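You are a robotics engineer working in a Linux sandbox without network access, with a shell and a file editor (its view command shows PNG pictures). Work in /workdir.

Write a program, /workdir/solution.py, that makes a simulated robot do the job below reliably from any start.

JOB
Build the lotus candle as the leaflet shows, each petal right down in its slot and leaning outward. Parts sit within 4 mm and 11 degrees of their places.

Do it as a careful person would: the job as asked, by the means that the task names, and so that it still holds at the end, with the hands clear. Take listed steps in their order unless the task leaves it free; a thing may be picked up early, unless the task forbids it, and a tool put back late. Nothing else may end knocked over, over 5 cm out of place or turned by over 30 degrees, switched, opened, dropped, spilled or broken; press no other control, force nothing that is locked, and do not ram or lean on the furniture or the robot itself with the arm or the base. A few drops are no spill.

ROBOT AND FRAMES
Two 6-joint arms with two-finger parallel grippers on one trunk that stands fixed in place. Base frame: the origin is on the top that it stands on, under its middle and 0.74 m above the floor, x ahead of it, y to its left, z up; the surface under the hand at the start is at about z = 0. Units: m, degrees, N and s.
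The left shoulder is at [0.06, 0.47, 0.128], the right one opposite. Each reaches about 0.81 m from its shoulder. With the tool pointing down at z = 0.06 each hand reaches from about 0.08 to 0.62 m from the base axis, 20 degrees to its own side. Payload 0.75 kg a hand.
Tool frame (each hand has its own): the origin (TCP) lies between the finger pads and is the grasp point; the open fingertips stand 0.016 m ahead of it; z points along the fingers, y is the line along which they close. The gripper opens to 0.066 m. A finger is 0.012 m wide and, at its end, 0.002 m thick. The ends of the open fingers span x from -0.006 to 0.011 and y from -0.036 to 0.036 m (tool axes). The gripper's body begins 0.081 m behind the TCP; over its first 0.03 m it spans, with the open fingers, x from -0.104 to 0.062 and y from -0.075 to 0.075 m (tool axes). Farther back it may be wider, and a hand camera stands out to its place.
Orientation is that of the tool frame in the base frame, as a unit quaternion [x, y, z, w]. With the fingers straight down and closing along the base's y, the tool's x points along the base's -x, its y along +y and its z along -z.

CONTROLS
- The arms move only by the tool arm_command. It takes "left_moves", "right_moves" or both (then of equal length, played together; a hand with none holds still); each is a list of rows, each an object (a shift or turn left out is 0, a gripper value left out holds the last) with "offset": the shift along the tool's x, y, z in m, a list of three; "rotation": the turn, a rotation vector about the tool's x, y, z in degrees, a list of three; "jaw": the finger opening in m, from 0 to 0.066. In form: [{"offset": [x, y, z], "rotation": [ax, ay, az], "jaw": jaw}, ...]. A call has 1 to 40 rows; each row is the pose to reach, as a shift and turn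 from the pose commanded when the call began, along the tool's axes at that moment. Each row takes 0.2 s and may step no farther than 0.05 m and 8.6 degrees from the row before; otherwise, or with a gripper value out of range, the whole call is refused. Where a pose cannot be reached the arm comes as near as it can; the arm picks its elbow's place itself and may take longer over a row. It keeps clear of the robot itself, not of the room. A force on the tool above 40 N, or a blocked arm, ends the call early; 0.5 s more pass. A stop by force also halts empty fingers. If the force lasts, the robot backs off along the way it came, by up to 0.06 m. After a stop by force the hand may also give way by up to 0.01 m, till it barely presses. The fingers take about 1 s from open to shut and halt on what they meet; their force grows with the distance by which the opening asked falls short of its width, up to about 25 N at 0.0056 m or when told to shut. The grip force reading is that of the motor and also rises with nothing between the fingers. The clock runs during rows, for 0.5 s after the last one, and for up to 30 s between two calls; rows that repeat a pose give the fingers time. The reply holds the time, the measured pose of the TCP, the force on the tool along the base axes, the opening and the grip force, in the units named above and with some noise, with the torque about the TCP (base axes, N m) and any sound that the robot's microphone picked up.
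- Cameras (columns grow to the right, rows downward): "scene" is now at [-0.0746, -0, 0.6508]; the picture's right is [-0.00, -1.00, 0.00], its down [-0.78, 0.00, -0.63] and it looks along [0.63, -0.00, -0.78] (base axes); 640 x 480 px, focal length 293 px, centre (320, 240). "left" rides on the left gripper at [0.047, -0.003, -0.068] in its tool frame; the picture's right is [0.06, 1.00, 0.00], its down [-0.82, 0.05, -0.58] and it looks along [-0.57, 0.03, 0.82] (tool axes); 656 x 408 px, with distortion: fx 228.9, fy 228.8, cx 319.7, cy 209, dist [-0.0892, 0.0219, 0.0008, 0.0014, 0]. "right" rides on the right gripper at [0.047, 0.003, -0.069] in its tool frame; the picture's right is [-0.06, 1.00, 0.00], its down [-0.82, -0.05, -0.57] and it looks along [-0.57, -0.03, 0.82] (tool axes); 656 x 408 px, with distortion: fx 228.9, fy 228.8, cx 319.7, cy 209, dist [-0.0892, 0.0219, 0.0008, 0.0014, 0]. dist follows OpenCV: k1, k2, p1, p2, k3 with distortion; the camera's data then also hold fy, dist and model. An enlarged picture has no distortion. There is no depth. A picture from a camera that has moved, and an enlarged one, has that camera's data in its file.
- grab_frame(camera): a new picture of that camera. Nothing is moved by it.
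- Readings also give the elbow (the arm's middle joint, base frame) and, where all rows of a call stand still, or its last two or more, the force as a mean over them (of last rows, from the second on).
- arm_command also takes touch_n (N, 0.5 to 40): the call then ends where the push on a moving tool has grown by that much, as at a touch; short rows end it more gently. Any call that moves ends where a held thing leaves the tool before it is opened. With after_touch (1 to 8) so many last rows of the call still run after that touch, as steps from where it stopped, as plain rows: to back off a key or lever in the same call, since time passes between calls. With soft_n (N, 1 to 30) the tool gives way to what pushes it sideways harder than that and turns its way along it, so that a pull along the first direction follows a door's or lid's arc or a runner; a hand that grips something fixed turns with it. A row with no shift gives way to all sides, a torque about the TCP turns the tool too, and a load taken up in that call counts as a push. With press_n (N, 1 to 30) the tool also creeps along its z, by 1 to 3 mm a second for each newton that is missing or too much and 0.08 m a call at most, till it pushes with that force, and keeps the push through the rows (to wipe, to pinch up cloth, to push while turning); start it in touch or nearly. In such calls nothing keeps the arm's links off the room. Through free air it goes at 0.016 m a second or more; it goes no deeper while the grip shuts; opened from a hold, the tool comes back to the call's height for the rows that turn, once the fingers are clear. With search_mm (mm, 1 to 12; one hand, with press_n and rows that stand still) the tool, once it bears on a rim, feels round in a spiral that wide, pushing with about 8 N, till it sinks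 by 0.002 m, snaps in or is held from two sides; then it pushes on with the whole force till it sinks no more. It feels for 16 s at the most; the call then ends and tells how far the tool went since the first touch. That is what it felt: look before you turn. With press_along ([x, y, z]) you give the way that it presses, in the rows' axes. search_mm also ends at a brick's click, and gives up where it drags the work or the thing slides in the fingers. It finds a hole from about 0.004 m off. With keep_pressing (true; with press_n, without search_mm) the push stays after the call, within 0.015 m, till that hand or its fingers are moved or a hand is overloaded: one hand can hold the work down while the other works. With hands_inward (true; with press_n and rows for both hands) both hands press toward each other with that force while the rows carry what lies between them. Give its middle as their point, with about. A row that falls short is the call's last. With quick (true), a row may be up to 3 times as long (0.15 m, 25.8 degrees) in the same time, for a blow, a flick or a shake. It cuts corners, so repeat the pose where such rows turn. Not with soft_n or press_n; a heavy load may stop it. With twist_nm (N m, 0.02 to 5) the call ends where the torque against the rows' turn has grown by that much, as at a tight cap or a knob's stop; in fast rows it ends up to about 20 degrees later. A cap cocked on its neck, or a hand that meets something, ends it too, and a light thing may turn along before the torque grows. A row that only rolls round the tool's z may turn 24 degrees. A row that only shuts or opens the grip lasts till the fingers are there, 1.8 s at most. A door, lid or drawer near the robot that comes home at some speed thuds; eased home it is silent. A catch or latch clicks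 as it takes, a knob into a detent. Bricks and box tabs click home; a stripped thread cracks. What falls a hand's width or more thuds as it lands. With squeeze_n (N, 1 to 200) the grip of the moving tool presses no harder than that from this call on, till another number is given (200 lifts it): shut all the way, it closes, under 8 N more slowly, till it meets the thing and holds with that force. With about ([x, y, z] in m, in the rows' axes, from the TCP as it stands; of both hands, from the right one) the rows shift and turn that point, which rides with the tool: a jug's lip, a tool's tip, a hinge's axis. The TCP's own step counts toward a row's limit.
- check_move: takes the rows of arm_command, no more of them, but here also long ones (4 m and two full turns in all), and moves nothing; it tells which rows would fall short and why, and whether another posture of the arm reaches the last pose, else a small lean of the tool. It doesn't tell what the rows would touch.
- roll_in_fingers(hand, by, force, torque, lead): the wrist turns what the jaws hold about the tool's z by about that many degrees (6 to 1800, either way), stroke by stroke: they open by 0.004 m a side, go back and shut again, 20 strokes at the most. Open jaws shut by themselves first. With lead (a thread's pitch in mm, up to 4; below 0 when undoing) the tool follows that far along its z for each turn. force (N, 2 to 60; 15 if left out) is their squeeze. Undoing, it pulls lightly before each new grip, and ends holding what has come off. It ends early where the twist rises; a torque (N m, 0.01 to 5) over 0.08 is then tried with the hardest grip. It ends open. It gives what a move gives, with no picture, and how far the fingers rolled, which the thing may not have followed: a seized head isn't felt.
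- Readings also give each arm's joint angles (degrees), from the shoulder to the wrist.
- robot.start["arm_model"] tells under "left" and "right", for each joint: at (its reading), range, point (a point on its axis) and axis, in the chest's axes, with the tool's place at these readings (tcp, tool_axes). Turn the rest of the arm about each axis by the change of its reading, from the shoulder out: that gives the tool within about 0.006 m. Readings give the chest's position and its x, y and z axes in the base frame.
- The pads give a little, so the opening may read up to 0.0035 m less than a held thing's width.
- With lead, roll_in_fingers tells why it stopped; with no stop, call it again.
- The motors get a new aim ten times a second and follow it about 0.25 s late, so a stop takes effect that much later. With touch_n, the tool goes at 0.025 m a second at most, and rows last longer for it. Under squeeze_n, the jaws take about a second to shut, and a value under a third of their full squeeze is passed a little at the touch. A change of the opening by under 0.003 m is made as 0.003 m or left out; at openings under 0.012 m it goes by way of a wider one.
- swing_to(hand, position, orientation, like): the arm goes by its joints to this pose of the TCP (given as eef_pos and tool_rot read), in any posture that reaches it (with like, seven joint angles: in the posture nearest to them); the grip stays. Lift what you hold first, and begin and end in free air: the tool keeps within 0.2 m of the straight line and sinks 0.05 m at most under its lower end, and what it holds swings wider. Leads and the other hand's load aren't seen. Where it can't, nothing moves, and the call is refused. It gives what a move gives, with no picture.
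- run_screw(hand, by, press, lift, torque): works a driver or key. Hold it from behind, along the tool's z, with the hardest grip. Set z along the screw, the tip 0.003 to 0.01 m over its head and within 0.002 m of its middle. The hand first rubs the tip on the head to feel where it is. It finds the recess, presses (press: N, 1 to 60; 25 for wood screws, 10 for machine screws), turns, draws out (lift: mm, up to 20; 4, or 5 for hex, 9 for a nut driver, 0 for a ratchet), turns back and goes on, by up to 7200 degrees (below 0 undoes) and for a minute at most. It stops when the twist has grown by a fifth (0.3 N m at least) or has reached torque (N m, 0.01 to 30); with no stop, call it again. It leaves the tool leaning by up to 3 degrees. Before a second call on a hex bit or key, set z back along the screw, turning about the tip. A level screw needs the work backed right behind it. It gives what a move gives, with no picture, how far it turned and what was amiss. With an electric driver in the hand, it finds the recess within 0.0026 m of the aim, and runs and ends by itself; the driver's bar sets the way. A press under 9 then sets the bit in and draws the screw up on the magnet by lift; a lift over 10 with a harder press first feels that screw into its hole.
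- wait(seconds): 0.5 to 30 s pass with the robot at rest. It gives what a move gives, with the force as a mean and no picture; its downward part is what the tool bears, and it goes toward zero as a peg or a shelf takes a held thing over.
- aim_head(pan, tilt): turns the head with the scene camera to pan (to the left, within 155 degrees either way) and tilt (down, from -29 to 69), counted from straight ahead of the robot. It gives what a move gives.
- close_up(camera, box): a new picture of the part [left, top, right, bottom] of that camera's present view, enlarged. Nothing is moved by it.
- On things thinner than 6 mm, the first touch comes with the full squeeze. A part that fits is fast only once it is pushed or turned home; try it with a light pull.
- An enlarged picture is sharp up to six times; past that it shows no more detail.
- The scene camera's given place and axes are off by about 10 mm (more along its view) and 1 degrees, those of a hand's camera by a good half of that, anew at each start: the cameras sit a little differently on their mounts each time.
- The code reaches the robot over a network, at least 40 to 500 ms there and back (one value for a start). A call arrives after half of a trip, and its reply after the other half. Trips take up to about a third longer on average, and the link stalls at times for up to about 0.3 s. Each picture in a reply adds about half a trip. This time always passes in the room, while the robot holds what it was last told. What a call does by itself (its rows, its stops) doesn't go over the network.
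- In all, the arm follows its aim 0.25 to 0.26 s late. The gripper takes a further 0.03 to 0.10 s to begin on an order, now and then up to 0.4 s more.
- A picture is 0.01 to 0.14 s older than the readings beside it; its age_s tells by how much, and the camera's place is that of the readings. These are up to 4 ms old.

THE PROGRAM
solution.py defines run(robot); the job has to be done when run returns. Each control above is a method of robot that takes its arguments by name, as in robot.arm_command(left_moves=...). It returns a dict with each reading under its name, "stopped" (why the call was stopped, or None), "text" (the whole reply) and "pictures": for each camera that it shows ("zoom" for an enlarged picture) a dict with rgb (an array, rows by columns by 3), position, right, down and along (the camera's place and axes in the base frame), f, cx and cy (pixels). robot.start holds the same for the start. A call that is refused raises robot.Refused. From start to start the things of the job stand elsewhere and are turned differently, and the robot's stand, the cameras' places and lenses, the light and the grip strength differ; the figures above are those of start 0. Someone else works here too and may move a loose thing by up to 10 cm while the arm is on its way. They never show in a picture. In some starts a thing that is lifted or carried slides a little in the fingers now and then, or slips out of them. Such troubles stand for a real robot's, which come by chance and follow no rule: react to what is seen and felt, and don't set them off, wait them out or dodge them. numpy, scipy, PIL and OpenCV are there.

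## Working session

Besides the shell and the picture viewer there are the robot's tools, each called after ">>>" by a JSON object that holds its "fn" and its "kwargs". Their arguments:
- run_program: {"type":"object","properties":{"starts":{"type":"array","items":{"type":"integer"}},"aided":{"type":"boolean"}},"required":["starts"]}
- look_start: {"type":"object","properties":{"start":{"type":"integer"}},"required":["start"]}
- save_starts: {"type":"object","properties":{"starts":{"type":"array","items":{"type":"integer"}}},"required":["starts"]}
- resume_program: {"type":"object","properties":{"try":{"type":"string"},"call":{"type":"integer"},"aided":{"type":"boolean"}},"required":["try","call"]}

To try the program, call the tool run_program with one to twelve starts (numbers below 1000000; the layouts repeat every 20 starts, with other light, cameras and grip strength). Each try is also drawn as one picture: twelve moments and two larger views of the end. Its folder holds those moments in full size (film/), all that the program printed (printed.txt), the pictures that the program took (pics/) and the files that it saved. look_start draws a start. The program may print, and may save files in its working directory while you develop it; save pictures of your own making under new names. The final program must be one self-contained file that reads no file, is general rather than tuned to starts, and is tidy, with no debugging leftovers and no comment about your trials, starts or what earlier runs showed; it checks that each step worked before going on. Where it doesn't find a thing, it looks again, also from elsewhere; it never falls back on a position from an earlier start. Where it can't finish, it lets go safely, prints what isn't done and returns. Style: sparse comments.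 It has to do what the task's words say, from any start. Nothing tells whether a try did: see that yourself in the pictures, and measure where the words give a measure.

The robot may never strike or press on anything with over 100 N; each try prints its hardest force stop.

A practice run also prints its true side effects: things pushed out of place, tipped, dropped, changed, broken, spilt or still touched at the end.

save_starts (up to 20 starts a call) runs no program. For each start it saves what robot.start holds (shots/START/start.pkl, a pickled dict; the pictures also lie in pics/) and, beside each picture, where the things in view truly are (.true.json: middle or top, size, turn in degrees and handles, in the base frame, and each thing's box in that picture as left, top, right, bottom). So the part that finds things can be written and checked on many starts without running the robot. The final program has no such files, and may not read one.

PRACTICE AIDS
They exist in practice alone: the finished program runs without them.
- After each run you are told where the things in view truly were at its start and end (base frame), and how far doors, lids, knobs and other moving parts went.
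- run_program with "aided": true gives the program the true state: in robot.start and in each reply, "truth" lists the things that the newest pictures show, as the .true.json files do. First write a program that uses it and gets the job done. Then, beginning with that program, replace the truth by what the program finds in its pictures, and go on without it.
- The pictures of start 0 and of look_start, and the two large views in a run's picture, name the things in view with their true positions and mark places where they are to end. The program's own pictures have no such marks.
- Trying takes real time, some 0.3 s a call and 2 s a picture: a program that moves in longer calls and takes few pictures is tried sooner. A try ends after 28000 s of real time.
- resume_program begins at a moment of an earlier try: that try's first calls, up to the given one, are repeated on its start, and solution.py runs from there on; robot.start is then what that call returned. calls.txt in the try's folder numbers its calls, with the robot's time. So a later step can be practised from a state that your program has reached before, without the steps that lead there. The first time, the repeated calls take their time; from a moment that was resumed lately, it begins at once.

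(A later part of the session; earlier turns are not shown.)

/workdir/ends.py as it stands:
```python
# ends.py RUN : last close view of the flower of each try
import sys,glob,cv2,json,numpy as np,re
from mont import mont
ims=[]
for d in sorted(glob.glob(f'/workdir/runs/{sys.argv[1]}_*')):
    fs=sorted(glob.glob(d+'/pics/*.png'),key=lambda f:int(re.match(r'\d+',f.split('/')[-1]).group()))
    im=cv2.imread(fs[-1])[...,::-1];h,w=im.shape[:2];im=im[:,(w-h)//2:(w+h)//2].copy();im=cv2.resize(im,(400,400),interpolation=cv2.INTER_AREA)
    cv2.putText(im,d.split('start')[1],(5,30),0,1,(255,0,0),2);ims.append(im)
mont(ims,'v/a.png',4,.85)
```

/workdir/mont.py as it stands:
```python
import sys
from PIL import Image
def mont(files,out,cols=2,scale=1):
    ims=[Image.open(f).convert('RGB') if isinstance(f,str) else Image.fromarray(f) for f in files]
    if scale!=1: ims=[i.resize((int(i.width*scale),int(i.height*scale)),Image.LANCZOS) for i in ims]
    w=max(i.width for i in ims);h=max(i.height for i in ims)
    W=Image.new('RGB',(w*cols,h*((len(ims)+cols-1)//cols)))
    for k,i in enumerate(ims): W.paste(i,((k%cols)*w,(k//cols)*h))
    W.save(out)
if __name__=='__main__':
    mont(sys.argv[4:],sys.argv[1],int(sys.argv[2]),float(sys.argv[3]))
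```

>>> {"fn": "run_program", "kwargs": {"starts": [120,121,122,123,124,125,126,127,128,129]}}

```text
start 120: the program ran to its end; ended at 1154 s after 553 calls; force stops 0; side effects: none; picture: runs/043_start120/film.png
truly, at the start (base frame, m): lotus base middle [0.342, 0.015, 0.026], turned -94.0 degrees; lotus petal middle [0.224, 0.357, 0.035], turned -99.0 degrees; lotus petal middle [0.212, 0.288, 0.035], turned -99.0 degrees; lotus petal middle [0.201, 0.219, 0.035], turned -99.0 degrees; lotus petal middle [0.321, 0.399, 0.002], turned 84.0 degrees; lotus petal middle [0.281, 0.277, 0.035], turned -99.0 degrees; lotus petal middle [0.27, 0.208, 0.035], turned -99.0 degrees; lotus petal middle [0.497, 0.228, 0.002], turned 56.0 degrees; lotus petal middle [0.342, 0.214, 0.035], turned -99.0 degrees; lotus petal middle [0.188, -0.28, 0.039], turned -57.0 degrees; lotus petal middle [0.226, -0.339, 0.039], turned -57.0 degrees; lotus petal middle [0.264, -0.398, 0.039], turned -57.0 degrees; lotus petal middle [0.247, -0.242, 0.039], turned -57.0 degrees; lotus petal middle [0.285, -0.301, 0.039], turned -57.0 degrees; lotus petal middle [0.323, -0.36, 0.039], turned -57.0 degrees; lotus petal middle [0.295, -0.201, 0.038], turned -57.0 degrees
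truly, at the end (base frame, m): lotus base middle [0.342, 0.015, 0.026], turned -94.0 degrees; lotus petal middle [0.257, -0.013, 0.04], turned 108.0 degrees; lotus petal middle [0.314, 0.1, 0.04], turned 18.0 degrees; lotus petal middle [0.369, -0.07, 0.04], turned -162.0 degrees; lotus petal middle [0.301, -0.065, 0.04], turned 153.0 degrees; lotus petal middle [0.383, 0.095, 0.04], turned -27.0 degrees; lotus petal middle [0.262, 0.056, 0.04], turned 63.0 degrees; lotus petal middle [0.422, -0.025, 0.04], turned -117.0 degrees; lotus petal middle [0.427, 0.043, 0.04], turned -72.0 degrees; lotus petal middle [0.376, 0.065, 0.057], turned -34.0 degrees; lotus petal middle [0.308, -0.034, 0.057], turned 146.0 degrees; lotus petal middle [0.316, 0.07, 0.057], turned 26.0 degrees; lotus petal middle [0.368, -0.039, 0.057], turned -154.0 degrees; lotus petal middle [0.282, 0.02, 0.057], turned 86.0 degrees; lotus petal middle [0.402, 0.011, 0.057], turned -94.0 degrees; lotus petal middle [0.317, -0.006, 0.069], turned 131.0 degrees
The blue petal is seated (1 of 19).
The blue petal is seated (2 of 19).
The blue petal is seated (3 of 19).
The blue petal is seated (4 of 19).
The blue petal is seated (5 of 19).
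The blue petal is seated (6 of 19).
The blue petal is seated (7 of 19).
The blue petal is seated (8 of 19).
The pink petal is seated (9 of 19).
The pink petal is seated (10 of 19).
The pink petal is seated (11 of 19).
The pink petal is seated (12 of 19).
The pink petal is seated (13 of 19).
The pink petal is seated (14 of 19).
The white petal is seated (15 of 19).
The white petal is seated (16 of 19).
The white petal is seated (17 of 19).
The white petal is seated (18 of 19).
The candle is seated (19 of 19).
The lotus candle is built.

start 121: the program ran to its end; ended at 1166 s after 488 calls; force stops 0; side effects: none; picture: runs/043_start121/film.png
truly, at the start (base frame, m): lotus base middle [0.286, 0.048, 0.026], turned -81.0 degrees; lotus petal middle [0.233, 0.366, 0.035], turned -90.0 degrees; lotus petal middle [0.233, 0.296, 0.035], turned -90.0 degrees; lotus petal middle [0.232, 0.226, 0.035], turned -90.0 degrees; lotus petal middle [0.288, 0.437, 0.002], turned 177.0 degrees; lotus petal middle [0.303, 0.296, 0.035], turned -90.0 degrees; lotus petal middle [0.302, 0.226, 0.035], turned -90.0 degrees; lotus petal middle [0.463, 0.396, 0.002], turned -161.0 degrees; lotus petal middle [0.372, 0.243, 0.035], turned -90.0 degrees; lotus petal middle [0.138, -0.207, 0.039], turned -71.0 degrees; lotus petal middle [0.16, -0.274, 0.039], turned -71.0 degrees; lotus petal middle [0.183, -0.34, 0.039], turned -71.0 degrees; lotus petal middle [0.204, -0.185, 0.039], turned -71.0 degrees; lotus petal middle [0.227, -0.251, 0.039], turned -71.0 degrees; lotus petal middle [0.249, -0.317, 0.039], turned -71.0 degrees; lotus petal middle [0.261, -0.156, 0.038], turned -71.0 degrees
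truly, at the end (base frame, m): lotus base middle [0.286, 0.048, 0.026], turned -81.0 degrees; lotus petal middle [0.307, 0.135, 0.04], turned -13.0 degrees; lotus petal middle [0.334, -0.028, 0.04], turned -148.0 degrees; lotus petal middle [0.21, 0.001, 0.04], turned 122.0 degrees; lotus petal middle [0.266, -0.039, 0.04], turned 167.0 degrees; lotus petal middle [0.239, 0.124, 0.04], turned 32.0 degrees; lotus petal middle [0.199, 0.069, 0.04], turned 77.0 degrees; lotus petal middle [0.374, 0.028, 0.04], turned -103.0 degrees; lotus petal middle [0.363, 0.095, 0.04], turned -58.0 degrees; lotus petal middle [0.345, 0.058, 0.057], turned -81.0 degrees; lotus petal middle [0.308, 0.104, 0.057], turned -21.0 degrees; lotus petal middle [0.227, 0.039, 0.057], turned 99.0 degrees; lotus petal middle [0.325, 0.002, 0.057], turned -141.0 degrees; lotus petal middle [0.266, -0.008, 0.057], turned 159.0 degrees; lotus petal middle [0.248, 0.095, 0.057], turned 39.0 degrees; lotus petal middle [0.267, 0.021, 0.069], turned 144.0 degrees
The blue petal is seated (1 of 19).
The blue petal is seated (2 of 19).
The blue petal is seated (3 of 19).
The blue petal is seated (4 of 19).
The blue petal is seated (5 of 19).
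The blue petal is seated (6 of 19).
The blue petal is seated (7 of 19).
The blue petal is seated (8 of 19).
The pink petal is seated (9 of 19).
The pink petal is seated (10 of 19).
The pink petal is seated (11 of 19).
The pink petal is seated (12 of 19).
The pink petal is seated (13 of 19).
The pink petal is seated (14 of 19).
The white petal is seated (15 of 19).
The white petal is seated (16 of 19).
The white petal is seated (17 of 19).
The white petal is seated (18 of 19).
The candle is seated (19 of 19).
The lotus candle is built.

start 122: the program ran to its end; ended at 1193 s after 525 calls; force stops 0; side effects: none; picture: runs/043_start122/film.png
truly, at the start (base frame, m): lotus base middle [0.311, -0.083, 0.026], turned -95.0 degrees; lotus petal middle [0.253, 0.236, 0.035], turned -89.0 degrees; lotus petal middle [0.254, 0.166, 0.035], turned -89.0 degrees; lotus petal middle [0.255, 0.096, 0.035], turned -89.0 degrees; lotus petal middle [0.349, 0.36, 0.002], turned -65.0 degrees; lotus petal middle [0.324, 0.167, 0.035], turned -89.0 degrees; lotus petal middle [0.325, 0.097, 0.035], turned -89.0 degrees; lotus petal middle [0.443, 0.228, 0.002], turned -3.0 degrees; lotus petal middle [0.394, 0.116, 0.035], turned -89.0 degrees; lotus petal middle [0.286, -0.265, 0.039], turned -86.0 degrees; lotus petal middle [0.29, -0.335, 0.039], turned -86.0 degrees; lotus petal middle [0.157, -0.344, 0.002], turned -111.0 degrees; lotus petal middle [0.356, -0.26, 0.039], turned -86.0 degrees; lotus petal middle [0.36, -0.33, 0.039], turned -86.0 degrees; lotus petal middle [0.364, -0.4, 0.039], turned -86.0 degrees; lotus petal middle [0.418, -0.248, 0.038], turned -86.0 degrees
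truly, at the end (base frame, m): lotus base middle [0.311, -0.083, 0.026], turned -95.0 degrees; lotus petal middle [0.284, 0.002, 0.04], turned 18.0 degrees; lotus petal middle [0.27, -0.163, 0.04], turned 153.0 degrees; lotus petal middle [0.397, -0.056, 0.04], turned -72.0 degrees; lotus petal middle [0.339, -0.168, 0.04], turned -162.0 degrees; lotus petal middle [0.353, -0.004, 0.04], turned -27.0 degrees; lotus petal middle [0.226, -0.111, 0.04], turned 108.0 degrees; lotus petal middle [0.391, -0.124, 0.04], turned -117.0 degrees; lotus petal middle [0.231, -0.043, 0.04], turned 63.0 degrees; lotus petal middle [0.346, -0.034, 0.057], turned -35.0 degrees; lotus petal middle [0.252, -0.078, 0.057], turned 85.0 degrees; lotus petal middle [0.286, -0.029, 0.057], turned 25.0 degrees; lotus petal middle [0.337, -0.137, 0.057], turned -155.0 degrees; lotus petal middle [0.277, -0.133, 0.057], turned 145.0 degrees; lotus petal middle [0.371, -0.088, 0.057], turned -95.0 degrees; lotus petal middle [0.332, -0.108, 0.069], turned -140.0 degrees
The blue petal is seated (1 of 19).
The blue petal is seated (2 of 19).
The blue petal is seated (3 of 19).
The blue petal is seated (4 of 19).
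The blue petal is seated (5 of 19).
The blue petal is seated (6 of 19).
The blue petal is seated (7 of 19).
The blue petal is seated (8 of 19).
The pink petal is seated (9 of 19).
The pink petal is seated (10 of 19).
The pink petal is seated (11 of 19).
The pink petal is seated (12 of 19).
The pink petal is seated (13 of 19).
The pink petal is seated (14 of 19).
The white petal is seated (15 of 19).
The white petal is seated (16 of 19).
The white petal is seated (17 of 19).
The white petal is seated (18 of 19).
The candle is seated (19 of 19).
The lotus candle is built.

start 123: the program ran to its end; ended at 975 s after 522 calls; force stops 0; side effects: none; picture: runs/043_start123/film.png
truly, at the start (base frame, m): lotus base middle [0.287, -0.074, 0.026], turned -88.0 degrees; lotus petal middle [0.231, 0.261, 0.035], turned -86.0 degrees; lotus petal middle [0.236, 0.191, 0.035], turned -86.0 degrees; lotus petal middle [0.241, 0.121, 0.035], turned -86.0 degrees; lotus petal middle [0.132, 0.338, 0.002], turned -32.0 degrees; lotus petal middle [0.306, 0.196, 0.035], turned -86.0 degrees; lotus petal middle [0.311, 0.126, 0.035], turned -86.0 degrees; lotus petal middle [0.277, 0.429, 0.002], turned 41.0 degrees; lotus petal middle [0.38, 0.148, 0.035], turned -86.0 degrees; lotus petal middle [0.215, -0.245, 0.021], turned -91.0 degrees; lotus petal middle [0.239, -0.319, 0.039], turned -90.0 degrees; lotus petal middle [0.239, -0.389, 0.039], turned -90.0 degrees; lotus petal middle [0.31, -0.249, 0.039], turned -90.0 degrees; lotus petal middle [0.309, -0.319, 0.039], turned -90.0 degrees; lotus petal middle [0.309, -0.389, 0.039], turned -90.0 degrees; lotus petal middle [0.373, -0.241, 0.038], turned -90.0 degrees
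truly, at the end (base frame, m): lotus base middle [0.287, -0.074, 0.026], turned -88.0 degrees; lotus petal middle [0.249, 0.007, 0.04], turned 25.0 degrees; lotus petal middle [0.324, -0.155, 0.04], turned -155.0 degrees; lotus petal middle [0.317, 0.01, 0.04], turned -20.0 degrees; lotus petal middle [0.371, -0.105, 0.04], turned -110.0 degrees; lotus petal middle [0.368, -0.036, 0.04], turned -65.0 degrees; lotus petal middle [0.202, -0.043, 0.04], turned 70.0 degrees; lotus petal middle [0.256, -0.158, 0.04], turned 160.0 degrees; lotus petal middle [0.205, -0.111, 0.04], turned 115.0 degrees; lotus petal middle [0.319, -0.125, 0.057], turned -148.0 degrees; lotus petal middle [0.314, -0.021, 0.057], turned -28.0 degrees; lotus petal middle [0.227, -0.077, 0.057], turned 92.0 degrees; lotus petal middle [0.347, -0.071, 0.057], turned -88.0 degrees; lotus petal middle [0.255, -0.023, 0.057], turned 32.0 degrees; lotus petal middle [0.259, -0.127, 0.057], turned 152.0 degrees; lotus petal middle [0.262, -0.052, 0.069], turned 47.0 degrees
The blue petal is seated (1 of 19).
The blue petal is seated (2 of 19).
The blue petal is seated (3 of 19).
The blue petal is seated (4 of 19).
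The blue petal is seated (5 of 19).
The blue petal is seated (6 of 19).
The blue petal is seated (7 of 19).
The blue petal is seated (8 of 19).
The pink petal is seated (9 of 19).
The pink petal is seated (10 of 19).
The pink petal is seated (11 of 19).
The pink petal is seated (12 of 19).
The pink petal is seated (13 of 19).
The pink petal is seated (14 of 19).
The white petal is seated (15 of 19).
The white petal is seated (16 of 19).
The white petal is seated (17 of 19).
The white petal is seated (18 of 19).
The candle is seated (19 of 19).
The lotus candle is built.

start 124: the program ran to its end; ended at 1092 s after 543 calls; force stops 0; side effects: none; picture: runs/043_start124/film.png
truly, at the start (base frame, m): lotus base middle [0.333, 0.007, 0.026], turned -95.0 degrees; lotus petal middle [0.27, 0.327, 0.035], turned -92.0 degrees; lotus petal middle [0.267, 0.257, 0.035], turned -92.0 degrees; lotus petal middle [0.264, 0.187, 0.035], turned -92.0 degrees; lotus petal middle [0.382, 0.392, 0.002], turned -165.0 degrees; lotus petal middle [0.337, 0.254, 0.035], turned -92.0 degrees; lotus petal middle [0.334, 0.184, 0.035], turned -92.0 degrees; lotus petal middle [0.552, 0.226, 0.004], turned 179.0 degrees; lotus petal middle [0.405, 0.199, 0.035], turned -92.0 degrees; lotus petal middle [0.151, -0.239, 0.039], turned -71.0 degrees; lotus petal middle [0.174, -0.305, 0.039], turned -71.0 degrees; lotus petal middle [0.196, -0.372, 0.039], turned -71.0 degrees; lotus petal middle [0.218, -0.216, 0.039], turned -71.0 degrees; lotus petal middle [0.24, -0.283, 0.039], turned -71.0 degrees; lotus petal middle [0.262, -0.349, 0.039], turned -71.0 degrees; lotus petal middle [0.275, -0.188, 0.038], turned -71.0 degrees
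truly, at the end (base frame, m): lotus base middle [0.333, 0.007, 0.026], turned -95.0 degrees; lotus petal middle [0.375, 0.087, 0.04], turned -28.0 degrees; lotus petal middle [0.419, 0.034, 0.04], turned -73.0 degrees; lotus petal middle [0.359, -0.078, 0.04], turned -163.0 degrees; lotus petal middle [0.413, -0.034, 0.04], turned -118.0 degrees; lotus petal middle [0.248, -0.019, 0.04], turned 107.0 degrees; lotus petal middle [0.254, 0.049, 0.04], turned 62.0 degrees; lotus petal middle [0.292, -0.072, 0.04], turned 152.0 degrees; lotus petal middle [0.307, 0.093, 0.04], turned 17.0 degrees; lotus petal middle [0.368, 0.056, 0.057], turned -35.0 degrees; lotus petal middle [0.358, -0.047, 0.057], turned -155.0 degrees; lotus petal middle [0.298, -0.041, 0.057], turned 145.0 degrees; lotus petal middle [0.273, 0.012, 0.057], turned 85.0 degrees; lotus petal middle [0.308, 0.062, 0.057], turned 25.0 degrees; lotus petal middle [0.393, 0.002, 0.057], turned -95.0 degrees; lotus petal middle [0.308, -0.013, 0.069], turned 130.0 degrees
The blue petal is seated (1 of 19).
The blue petal is seated (2 of 19).
The blue petal is seated (3 of 19).
The blue petal is seated (4 of 19).
The blue petal is seated (5 of 19).
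The blue petal is seated (6 of 19).
The blue petal is seated (7 of 19).
The blue petal is seated (8 of 19).
The pink petal is seated (9 of 19).
The pink petal is seated (10 of 19).
The pink petal is seated (11 of 19).
The pink petal is seated (12 of 19).
The pink petal is seated (13 of 19).
The pink petal is seated (14 of 19).
The white petal is seated (15 of 19).
The white petal is seated (16 of 19).
The white petal is seated (17 of 19).
The white petal is seated (18 of 19).
The candle is seated (19 of 19).
The lotus candle is built.

start 125: the program ran to its end; ended at 985 s after 486 calls; force stops 0; side effects: none; picture: runs/043_start125/film.png
truly, at the start (base frame, m): lotus base middle [0.345, -0.021, 0.026], turned -95.0 degrees; lotus petal middle [0.288, 0.326, 0.035], turned -90.0 degrees; lotus petal middle [0.224, 0.263, 0.002], turned -19.0 degrees; lotus petal middle [0.287, 0.186, 0.035], turned -90.0 degrees; lotus petal middle [0.358, 0.326, 0.035], turned -90.0 degrees; lotus petal middle [0.357, 0.256, 0.035], turned -90.0 degrees; lotus petal middle [0.357, 0.186, 0.035], turned -90.0 degrees; lotus petal middle [0.369, 0.447, 0.002], turned -62.0 degrees; lotus petal middle [0.427, 0.203, 0.035], turned -90.0 degrees; lotus petal middle [0.247, -0.214, 0.039], turned -92.0 degrees; lotus petal middle [0.245, -0.284, 0.039], turned -92.0 degrees; lotus petal middle [0.243, -0.354, 0.039], turned -92.0 degrees; lotus petal middle [0.317, -0.216, 0.039], turned -92.0 degrees; lotus petal middle [0.315, -0.286, 0.039], turned -92.0 degrees; lotus petal middle [0.313, -0.356, 0.039], turned -92.0 degrees; lotus petal middle [0.381, -0.21, 0.038], turned -92.0 degrees
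truly, at the end (base frame, m): lotus base middle [0.345, -0.021, 0.026], turned -95.0 degrees; lotus petal middle [0.372, -0.106, 0.04], turned -162.0 degrees; lotus petal middle [0.424, -0.062, 0.04], turned -117.0 degrees; lotus petal middle [0.386, 0.059, 0.04], turned -27.0 degrees; lotus petal middle [0.43, 0.007, 0.04], turned -72.0 degrees; lotus petal middle [0.26, -0.049, 0.04], turned 108.0 degrees; lotus petal middle [0.265, 0.02, 0.04], turned 63.0 degrees; lotus petal middle [0.304, -0.101, 0.04], turned 153.0 degrees; lotus petal middle [0.318, 0.064, 0.04], turned 18.0 degrees; lotus petal middle [0.285, -0.016, 0.057], turned 85.0 degrees; lotus petal middle [0.378, 0.029, 0.057], turned -35.0 degrees; lotus petal middle [0.371, -0.075, 0.057], turned -155.0 degrees; lotus petal middle [0.319, 0.033, 0.057], turned 25.0 degrees; lotus petal middle [0.31, -0.07, 0.057], turned 145.0 degrees; lotus petal middle [0.405, -0.026, 0.057], turned -95.0 degrees; lotus petal middle [0.37, 0.0, 0.069], turned -50.0 degrees
The blue petal is seated (1 of 19).
The blue petal is seated (2 of 19).
The blue petal is seated (3 of 19).
The blue petal is seated (4 of 19).
The blue petal is seated (5 of 19).
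The blue petal is seated (6 of 19).
The blue petal is seated (7 of 19).
The blue petal is seated (8 of 19).
The pink petal is seated (9 of 19).
The pink petal is seated (10 of 19).
The pink petal is seated (11 of 19).
The pink petal is seated (12 of 19).
The pink petal is seated (13 of 19).
The pink petal is seated (14 of 19).
The white petal is seated (15 of 19).
The white petal is seated (16 of 19).
The white petal is seated (17 of 19).
The white petal is seated (18 of 19).
The candle is seated (19 of 19).
The lotus candle is built.

start 126: the program ran to its end; ended at 866 s after 492 calls; force stops 0; side effects: none; picture: runs/043_start126/film.png
truly, at the start (base frame, m): lotus base middle [0.347, 0.004, 0.026], turned -92.0 degrees; lotus petal middle [0.232, 0.36, 0.035], turned -109.0 degrees; lotus petal middle [0.209, 0.294, 0.035], turned -109.0 degrees; lotus petal middle [0.187, 0.228, 0.035], turned -109.0 degrees; lotus petal middle [0.298, 0.338, 0.035], turned -109.0 degrees; lotus petal middle [0.276, 0.272, 0.035], turned -109.0 degrees; lotus petal middle [0.253, 0.205, 0.035], turned -109.0 degrees; lotus petal middle [0.466, 0.361, 0.002], turned 115.0 degrees; lotus petal middle [0.325, 0.199, 0.035], turned -109.0 degrees; lotus petal middle [0.272, -0.198, 0.039], turned -100.0 degrees; lotus petal middle [0.233, -0.262, 0.021], turned -92.0 degrees; lotus petal middle [0.248, -0.336, 0.039], turned -100.0 degrees; lotus petal middle [0.341, -0.211, 0.039], turned -100.0 degrees; lotus petal middle [0.329, -0.279, 0.039], turned -100.0 degrees; lotus petal middle [0.317, -0.348, 0.039], turned -100.0 degrees; lotus petal middle [0.405, -0.213, 0.038], turned -100.0 degrees
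truly, at the end (base frame, m): lotus base middle [0.347, 0.004, 0.026], turned -92.0 degrees; lotus petal middle [0.263, -0.028, 0.04], turned 111.0 degrees; lotus petal middle [0.378, -0.08, 0.04], turned -159.0 degrees; lotus petal middle [0.43, 0.035, 0.04], turned -69.0 degrees; lotus petal middle [0.384, 0.085, 0.04], turned -24.0 degrees; lotus petal middle [0.265, 0.04, 0.04], turned 66.0 degrees; lotus petal middle [0.315, 0.087, 0.04], turned 21.0 degrees; lotus petal middle [0.428, -0.034, 0.04], turned -114.0 degrees; lotus petal middle [0.31, -0.078, 0.04], turned 156.0 degrees; lotus petal middle [0.378, 0.055, 0.057], turned -32.0 degrees; lotus petal middle [0.407, 0.002, 0.057], turned -92.0 degrees; lotus petal middle [0.287, 0.006, 0.057], turned 88.0 degrees; lotus petal middle [0.315, -0.048, 0.057], turned 148.0 degrees; lotus petal middle [0.318, 0.057, 0.057], turned 28.0 degrees; lotus petal middle [0.375, -0.049, 0.057], turned -152.0 degrees; lotus petal middle [0.324, 0.027, 0.069], turned 43.0 degrees
The blue petal is seated (1 of 19).
The blue petal is seated (2 of 19).
The blue petal is seated (3 of 19).
The blue petal is seated (4 of 19).
The blue petal is seated (5 of 19).
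The blue petal is seated (6 of 19).
The blue petal is seated (7 of 19).
The blue petal is seated (8 of 19).
The pink petal is seated (9 of 19).
The pink petal is seated (10 of 19).
The pink petal is seated (11 of 19).
The pink petal is seated (12 of 19).
The pink petal is seated (13 of 19).
The pink petal is seated (14 of 19).
The white petal is seated (15 of 19).
The white petal is seated (16 of 19).
The white petal is seated (17 of 19).
The white petal is seated (18 of 19).
The candle is seated (19 of 19).
The lotus candle is built.

start 127: the program ran to its end; ended at 966 s after 481 calls; force stops 0; side effects: none; picture: runs/043_start127/film.png
truly, at the start (base frame, m): lotus base middle [0.297, -0.04, 0.026], turned -90.0 degrees; lotus petal middle [0.111, 0.271, 0.035], turned -75.0 degrees; lotus petal middle [0.129, 0.204, 0.035], turned -75.0 degrees; lotus petal middle [0.148, 0.136, 0.035], turned -75.0 degrees; lotus petal middle [0.178, 0.29, 0.035], turned -75.0 degrees; lotus petal middle [0.197, 0.222, 0.035], turned -75.0 degrees; lotus petal middle [0.215, 0.155, 0.035], turned -75.0 degrees; lotus petal middle [0.535, 0.241, 0.002], turned -72.0 degrees; lotus petal middle [0.278, 0.19, 0.035], turned -75.0 degrees; lotus petal middle [0.164, -0.236, 0.002], turned -152.0 degrees; lotus petal middle [0.232, -0.337, 0.039], turned -83.0 degrees; lotus petal middle [0.241, -0.406, 0.039], turned -83.0 degrees; lotus petal middle [0.293, -0.259, 0.039], turned -83.0 degrees; lotus petal middle [0.302, -0.328, 0.039], turned -83.0 degrees; lotus petal middle [0.31, -0.398, 0.039], turned -83.0 degrees; lotus petal middle [0.355, -0.242, 0.038], turned -83.0 degrees
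truly, at the end (base frame, m): lotus base middle [0.297, -0.04, 0.026], turned -90.0 degrees; lotus petal middle [0.214, -0.075, 0.04], turned 113.0 degrees; lotus petal middle [0.379, -0.006, 0.04], turned -67.0 degrees; lotus petal middle [0.379, -0.075, 0.04], turned -112.0 degrees; lotus petal middle [0.214, -0.006, 0.04], turned 68.0 degrees; lotus petal middle [0.331, 0.042, 0.04], turned -22.0 degrees; lotus petal middle [0.262, 0.042, 0.04], turned 23.0 degrees; lotus petal middle [0.263, -0.123, 0.04], turned 158.0 degrees; lotus petal middle [0.331, -0.123, 0.04], turned -157.0 degrees; lotus petal middle [0.267, -0.093, 0.057], turned 150.0 degrees; lotus petal middle [0.327, 0.012, 0.057], turned -30.0 degrees; lotus petal middle [0.267, 0.012, 0.057], turned 30.0 degrees; lotus petal middle [0.357, -0.04, 0.057], turned -90.0 degrees; lotus petal middle [0.237, -0.04, 0.057], turned 90.0 degrees; lotus petal middle [0.327, -0.092, 0.057], turned -150.0 degrees; lotus petal middle [0.32, -0.017, 0.069], turned -45.0 degrees
The blue petal is seated (1 of 19).
The blue petal is seated (2 of 19).
The blue petal is seated (3 of 19).
The blue petal is seated (4 of 19).
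The blue petal is seated (5 of 19).
The blue petal is seated (6 of 19).
The blue petal is seated (7 of 19).
The blue petal is seated (8 of 19).
The pink petal is seated (9 of 19).
The pink petal is seated (10 of 19).
The pink petal is seated (11 of 19).
The pink petal is seated (12 of 19).
The pink petal is seated (13 of 19).
The pink petal is seated (14 of 19).
The white petal is seated (15 of 19).
The white petal is seated (16 of 19).
The white petal is seated (17 of 19).
The white petal is seated (18 of 19).
The candle is seated (19 of 19).
The lotus candle is built.

start 128: the program ran to its end; ended at 1088 s after 472 calls; force stops 0; side effects: none; picture: runs/043_start128/film.png
truly, at the start (base frame, m): lotus base middle [0.287, 0.015, 0.026], turned -89.0 degrees; lotus petal middle [0.241, 0.356, 0.035], turned -83.0 degrees; lotus petal middle [0.249, 0.286, 0.035], turned -83.0 degrees; lotus petal middle [0.257, 0.217, 0.035], turned -83.0 degrees; lotus petal middle [0.305, 0.399, 0.019], turned -132.0 degrees; lotus petal middle [0.319, 0.294, 0.035], turned -83.0 degrees; lotus petal middle [0.327, 0.225, 0.035], turned -83.0 degrees; lotus petal middle [0.476, 0.278, 0.002], turned -174.0 degrees; lotus petal middle [0.394, 0.25, 0.035], turned -83.0 degrees; lotus petal middle [0.232, -0.194, 0.039], turned -106.0 degrees; lotus petal middle [0.214, -0.261, 0.039], turned -106.0 degrees; lotus petal middle [0.195, -0.329, 0.039], turned -106.0 degrees; lotus petal middle [0.3, -0.213, 0.039], turned -106.0 degrees; lotus petal middle [0.281, -0.28, 0.039], turned -106.0 degrees; lotus petal middle [0.262, -0.348, 0.039], turned -106.0 degrees; lotus petal middle [0.363, -0.221, 0.038], turned -106.0 degrees
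truly, at the end (base frame, m): lotus base middle [0.287, 0.015, 0.026], turned -89.0 degrees; lotus petal middle [0.323, -0.067, 0.04], turned -156.0 degrees; lotus petal middle [0.369, 0.051, 0.04], turned -66.0 degrees; lotus petal middle [0.251, 0.097, 0.04], turned 24.0 degrees; lotus petal middle [0.254, -0.068, 0.04], turned 159.0 degrees; lotus petal middle [0.205, -0.021, 0.04], turned 114.0 degrees; lotus petal middle [0.32, 0.098, 0.04], turned -21.0 degrees; lotus petal middle [0.371, -0.018, 0.04], turned -111.0 degrees; lotus petal middle [0.204, 0.048, 0.04], turned 69.0 degrees; lotus petal middle [0.227, 0.014, 0.057], turned 91.0 degrees; lotus petal middle [0.319, -0.036, 0.057], turned -149.0 degrees; lotus petal middle [0.258, -0.037, 0.057], turned 151.0 degrees; lotus petal middle [0.316, 0.068, 0.057], turned -29.0 degrees; lotus petal middle [0.347, 0.016, 0.057], turned -89.0 degrees; lotus petal middle [0.256, 0.066, 0.057], turned 31.0 degrees; lotus petal middle [0.31, 0.039, 0.069], turned -44.0 degrees
The blue petal is seated (1 of 19).
The blue petal is seated (2 of 19).
The blue petal is seated (3 of 19).
The blue petal is seated (4 of 19).
The blue petal is seated (5 of 19).
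The blue petal is seated (6 of 19).
The blue petal is seated (7 of 19).
The blue petal is seated (8 of 19).
The pink petal is seated (9 of 19).
The pink petal is seated (10 of 19).
The pink petal is seated (11 of 19).
The pink petal is seated (12 of 19).
The pink petal is seated (13 of 19).
The pink petal is seated (14 of 19).
The white petal is seated (15 of 19).
The white petal is seated (16 of 19).
The white petal is seated (17 of 19).
The white petal is seated (18 of 19).
The candle is seated (19 of 19).
The lotus candle is built.

start 129: the program ran to its end; ended at 1103 s after 532 calls; force stops 0; side effects: none; picture: runs/043_start129/film.png
truly, at the start (base frame, m): lotus base middle [0.335, -0.095, 0.026], turned -84.0 degrees; lotus petal middle [0.276, 0.23, 0.035], turned -90.0 degrees; lotus petal middle [0.276, 0.16, 0.035], turned -90.0 degrees; lotus petal middle [0.276, 0.09, 0.035], turned -90.0 degrees; lotus petal middle [0.255, 0.348, 0.002], turned 42.0 degrees; lotus petal middle [0.346, 0.16, 0.035], turned -90.0 degrees; lotus petal middle [0.346, 0.09, 0.035], turned -90.0 degrees; lotus petal middle [0.47, 0.311, 0.002], turned -172.0 degrees; lotus petal middle [0.416, 0.107, 0.035], turned -90.0 degrees; lotus petal middle [0.237, -0.308, 0.039], turned -92.0 degrees; lotus petal middle [0.235, -0.378, 0.039], turned -92.0 degrees; lotus petal middle [0.233, -0.448, 0.039], turned -92.0 degrees; lotus petal middle [0.307, -0.31, 0.039], turned -92.0 degrees; lotus petal middle [0.305, -0.38, 0.039], turned -92.0 degrees; lotus petal middle [0.303, -0.45, 0.039], turned -92.0 degrees; lotus petal middle [0.37, -0.303, 0.038], turned -92.0 degrees
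truly, at the end (base frame, m): lotus base middle [0.335, -0.095, 0.026], turned -84.0 degrees; lotus petal middle [0.361, -0.01, 0.04], turned -17.0 degrees; lotus petal middle [0.25, -0.07, 0.04], turned 73.0 degrees; lotus petal middle [0.257, -0.138, 0.04], turned 118.0 degrees; lotus petal middle [0.31, -0.181, 0.04], turned 163.0 degrees; lotus petal middle [0.293, -0.017, 0.04], turned 28.0 degrees; lotus petal middle [0.414, -0.053, 0.04], turned -62.0 degrees; lotus petal middle [0.421, -0.121, 0.04], turned -107.0 degrees; lotus petal middle [0.378, -0.174, 0.04], turned -152.0 degrees; lotus petal middle [0.276, -0.101, 0.057], turned 96.0 degrees; lotus petal middle [0.36, -0.041, 0.057], turned -24.0 degrees; lotus petal middle [0.301, -0.047, 0.057], turned 36.0 degrees; lotus petal middle [0.37, -0.144, 0.057], turned -144.0 degrees; lotus petal middle [0.395, -0.09, 0.057], turned -84.0 degrees; lotus petal middle [0.311, -0.15, 0.057], turned 156.0 degrees; lotus petal middle [0.361, -0.117, 0.069], turned -129.0 degrees
The blue petal is seated (1 of 19).
The blue petal is seated (2 of 19).
The blue petal is seated (3 of 19).
The blue petal is seated (4 of 19).
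The blue petal is seated (5 of 19).
The blue petal is seated (6 of 19).
The blue petal is seated (7 of 19).
The blue petal is seated (8 of 19).
The pink petal is seated (9 of 19).
The pink petal is seated (10 of 19).
The pink petal is seated (11 of 19).
The pink petal is seated (12 of 19).
The pink petal is seated (13 of 19).
The pink petal is seated (14 of 19).
The white petal is seated (15 of 19).
The white petal is seated (16 of 19).
The white petal is seated (17 of 19).
The white petal is seated (18 of 19).
The candle is not as expected; looking again.
The candle is seated (19 of 19).
The lotus candle is built.
```

```bash
cd /workdir && cp solution.py solution_043.py && python ends.py 043 && python meas.py 043
```

```text
120 0.61 wh 0.9mm 2° (0.98) | wh 1.2mm 2° (1.00) | wh 0.8mm 1° (1.00) | wh 0.5mm 0° (1.00) | wa 2.8mm 1° (1.00)
121 0.59 wh 0.3mm 1° (0.98) | wh 1.4mm 2° (1.00) | wh 0.3mm 1° (0.95) | wh 0.1mm 0° (1.00) | wa 2.5mm 1° (0.98)
122 0.56 wh 1.2mm 2° (0.98) | wh 0.4mm 1° (0.96) | wh 1.4mm 3° (0.96) | wh 0.5mm 0° (0.89) | wa 2.7mm 1° (1.00)
123 0.57 wh 1.2mm 2° (1.00) | wh 0.8mm 1° (1.00) | wh 0.5mm 1° (0.96) | wh 1.4mm 2° (0.87) | wa 2.6mm 0° (1.00)
124 0.60 wh 1.0mm 2° (1.00) | wh 0.5mm 1° (1.00) | wh 0.7mm 1° (0.98) | wh 0.6mm 0° (0.85) | wa 2.7mm 1° (0.94)
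125 0.54 wh 0.9mm 2° (1.00) | wh 0.6mm 1° (0.94) | wh 1.8mm 3° (0.95) | wh 2.0mm 1° (0.96) | wa 2.1mm 1° (0.96)
126 0.59 wh 1.0mm 2° (1.00) | wh 0.2mm 1° (0.88) | wh 0.5mm 1° (0.94) | wh 1.5mm 1° (0.97) | wa 2.6mm 1° (0.96)
127 0.59 wh 1.1mm 1° (1.00) | wh 1.1mm 2° (0.98) | wh 1.0mm 0° (0.93) | wh 0.5mm 1° (0.98) | wa 2.8mm 1° (1.00)
128 0.59 wh 0.9mm 2° (1.00) | wh 0.5mm 1° (1.00) | wh 0.2mm 0° (0.95) | wh 0.8mm 1° (0.90) | wa 3.3mm 2° (0.98)
129 0.60 wh 0.6mm 1° (1.00) | wh 0.3mm 0° (0.96) | wh 0.2mm 0° (0.95) | wh 1.1mm 0° (0.84) | wa 3.4mm 1° (1.00)
```

View /workdir/v/a.png

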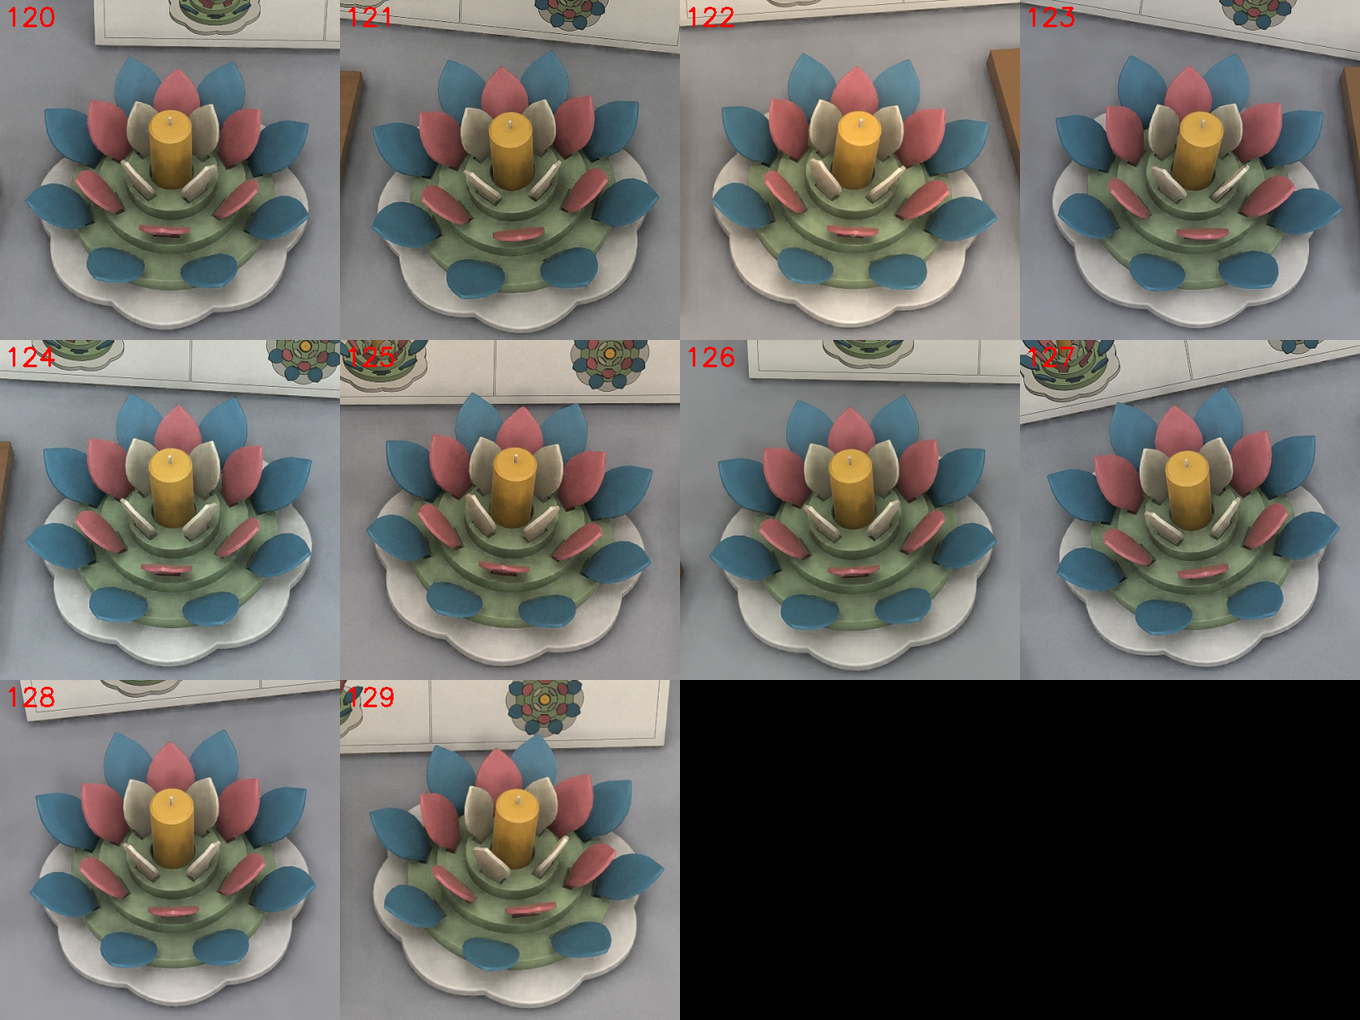

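```bash
cd /workdir && cat meas.py && cat src/shape.py | sed -n 120,232p
```

```text
# meas.py RUN.. : from the last close view, each white petal and the candle against its seat
import sys,glob,re,json,cv2,numpy as np,warnings
warnings.simplefilter('ignore')
import rr;globals().update({k:v for k,v in vars(rr).items() if k[0]!="_"})
for run in sys.argv[1:]:
  for d in sorted(glob.glob(f'/workdir/runs/{run}_*')):
    fs=sorted(glob.glob(d+'/pics/*.png'),key=lambda f:int(re.match(r'\d+',f.split('/')[-1]).group()))
    p=json.load(open(fs[-1][:-4]+'.json'));p['rgb']=cv2.imread(fs[-1])[...,::-1].copy()
    v=View(p,given_pose(p),rough_cast(p['rgb']))
    room=Room([]);room.base=np.eye(4);model=BaseModel()
    for kind in NEEDED:
        for slot in room.free_slots(kind):
            part=Part(SHAPES[kind],room.seat(slot)@ry(SHAPES[kind].lean));part.slot=slot;room.parts.append(part)
    e=Eyes.__new__(Eyes);e.room,e.model=room,model
    c=v.on_level(v.size/2,0.05)
    f=e.fit_flower(v,shift(c[0],c[1]),range(-104,-75,3),25)
    v.cast=model.colour_cast(v,f.pose);v.shares.clear()
    f=align(Flower(model,room),[v],f.pose,Prior(f.pose,15,2),[3,2,1.5,1,.6,.6])
    room.move_base(f.pose);out=[]
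    for part in room.parts[14:]:
        r=e.fit_part(v,part,Prior(part.pose,[1.5,1.5,4],[5,5,5],part.pose),[6,4,3,2,1,.6],True)
        C=shift(*part.shape.middle);m=inv(part.pose@C)@r.pose@C
        out.append('%s %.1fmm %.0f° (%.2f)'%(part.shape.kind[:2],norm(m[:3,3])*1e3,tilt(m)/DEG if part.shape.kind=='wax' else gap(np.eye(4),m)[1]/DEG,r.score))
    print(d.split('start')[1],'%.2f'%f.score,' | '.join(out))
        return moved(pose, [0, 0, level - apply(pose, self.corners)[..., 2].min()])

    def ways_down(self):
        """Poses in which it may be let go, each with its cost and the stage that it comes to lie at."""
        return [(0.0, self.resting(ry(pitch)), stage) for stage, pitch in enumerate(self.stages)]


class Petal(Body):
    """Its frame stands at the foot of the tab: z up the tab, x the way that the blade leans."""

    turns = [np.eye(4)]
    depth = 12.7 * MM
    lean = 3.5 * DEG

    def __init__(self, kind):
        x, z, wide, thick, belly = np.array(SECTIONS[kind], float) * MM
        spine = np.c_[x, 0 * x, z]
        along = unit(np.diff(spine, axis=0))
        along = unit(np.vstack([along[:1], along]) + np.vstack([along, along[-1:]]))
        back, slope = along[:, ::-1] * [1, 0, -1], np.arctan2(along[:, 0], along[:, 2])
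        depths = np.outer(thick, [-1, 1, 1, 1, 1, -1]) + np.outer(belly, [0, 0, 1, 1, 0, 0])
        sides = np.outer(wide, [-1, -1, -0.4, 0.4, 1, 1])
        corners = spine[:, None] + back[:, None] * depths[..., None] + sides[..., None] * [0, 1, 0]
        widest = shift(*(spine[8] + spine[9]) / 2)
        sites = [(widest, wide[8], 6 * MM), (shift(z=5 * MM), wide[1], 9 * MM),
                 (widest @ ry(-5 * DEG), wide[8], 12 * MM)]
        blade = widest @ ry(slope[8])
        for frame in (blade @ rx(angle * DEG) for angle in (-38, 38)):
            _, y, z = apply(inv(frame), surface(corners, MM)).T
            low, high = y[np.abs(z) < 8 * MM].min(), y[np.abs(z) < 8 * MM].max()
            sites.append((frame @ shift(y=(low + high) / 2), (high - low) / 2, 7 * MM))
        rims = [shift(*spine[i]) @ ry(slope[i]) @ shift(0.6 * MM, side * (wide[i] - 5 * MM)) @ rz(side * skew * DEG)
                for i, skew in [(6, 8), (9, 8), (12, 8), (9, 38), (9, -22)] for side in (1, -1)]
        pinches = rims + [shift(z=6 * MM), shift(*spine[13]) @ ry(slope[13])]
        sites += [(frame @ rz(90 * DEG), PINCH / 2, 11 * MM) for frame in pinches]
        super().__init__(kind, corners, 2 * MM, [0, 2, 3, 4, 5, 12, 15], sites)
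        self.lengthwise = along[8]
        heel, weight = corners[1, 1], spine[7] + back[7] * MM
        self.flat = self.stages = [rise(corners[-1, 1] - heel), rise(along[7]) - math.pi]
        self.toppling = rise(weight) - 75 * DEG, rise(spine[-1] - weight) + 80 * DEG
        if self.flat[0] > 75 * DEG:
            prop = (corners[13, 2] - heel) * [1, 0, 1]
            self.stages = [rise(prop) - math.asin(RACK_TOP / norm(prop))] + self.flat
            self.prop_gap = apply(self.resting(ry(self.stages[0])), corners[13, 2])[0]
        self.flips = [blade @ turn(axis, math.pi) @ inv(blade) for axis in range(3)]

    def ways_down(self):
        face_up = self.flat[0]
        tipped = [((pitch - face_up) / DEG, ry(pitch)) for pitch in np.linspace(*self.toppling, 12)]
        rolled = [(1.5 * roll, rx(roll * DEG) @ ry(face_up)) for roll in (-40, 40, -58, 58)]
        return super().ways_down() + [(abs(off) / 25, self.resting(turned), self.stages.index(face_up))
                                      for off, turned in tipped + rolled]


class Candle(Body):
    turns = [rz(angle * DEG) for angle in range(0, 360, 15)]
    depth = 13.2 * MM
    lean = 0.0
    height = 70.7 * MM
    flat = stages = [0.0, 90 * DEG]
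    flips = []

    def __init__(self):
        rings = [(13.4, 0), (15.5, 2.1), (15.5, 68.6), (13.4, 70.7)]
        corners = np.array([circle(32) * radius + [0, 0, z] for radius, z in rings]) * MM
        sites = [(shift(z=z * MM), 15.5 * MM, 5 * MM) for z in (58, 42, 20)]
        super().__init__("wax", corners, 3 * MM, None, sites)

    def wick_contrast(self, view, pose):
        """How plainly a thin line shows where the wick would be; a middling value if that place is hidden."""
        points = np.outer(self.height + np.linspace(1.5, 7, 6) * MM, [0, 0, 1])
        eye = apply(inv(pose), view.pose[:3, 3]) - points[0]
        at, normals = view.across(pose, points, np.array([0, 0, 1.0]), np.cross(eye, [0, 0, 1]))
        if eye[2] < -0.25 * norm(eye[:2]) or not view.shows(at).all():
            return 5.0
        steps = np.linspace(-4, 4, 17) * MM * view.scale(apply(pose, points[0]))
        colours = view.profile(view.rgb, at, normals, steps).mean(0)
        ridge = np.sum((colours[4:-4] - colours[:-8]) * (colours[4:-4] - colours[8:]), axis=1)
        return math.sqrt(max(ridge.max(), 0.0))

    def wick_up(self, views, pose):
        """That pose or the one end for end, whichever has the wick at the top."""
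        poses = pose, pose @ shift(z=self.height) @ rx(math.pi)
        if abs(pose[2, 2]) > 0.97:
            return max(poses, key=lambda T: T[2, 2])
        return max(poses, key=lambda T: sum(self.wick_contrast(view, T) for view in views))


def rise(vector):
    return math.atan2(vector[2], vector[0])


def surface(corners, spacing):
    """Points all over a swept body, about that far apart."""
    def steps(a, b):
        count = int(np.linalg.norm(b - a, axis=-1).max() / spacing) + 1
        return [a + (b - a) * i / count for i in range(count)]

    lids = [np.broadcast_to(section.mean(0), section.shape) for section in corners[[0, -1]]]
    sections = [lids[0], *corners, lids[1]]
    rings = [ring for a, b in zip(sections, sections[1:]) for ring in steps(a, b)]
    points = np.array([p for ring in rings for a, b in zip(ring, np.roll(ring, -1, 0)) for p in steps(a, b)])
    return points[np.unique(np.round(points / (0.5 * spacing)), axis=0, return_index=True)[1]]


def stack(sections):
    """Corners from rectangles (mm), each given as z, x from, x to, y from, y to."""
    return np.array([[[a, c, z], [b, c, z], [b, d, z], [a, d, z]] for z, a, b, c, d in sections]) * MM


SHAPES = {"blue": Petal("blue"), "pink": Petal("pink"), "white": Petal("white"), "wax": Candle()}
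RACK = Shape("wood", stack(np.array([(z, *[-RACK_HALF, RACK_HALF] * 2) for z in (0, RACK_TOP)]) / MM), 6 * MM)
LEAFLET = Shape("paper", stack([(0, 0, 4, -211, 211), (262, 151, 155, -211, 211)]), 10 * MM)
```

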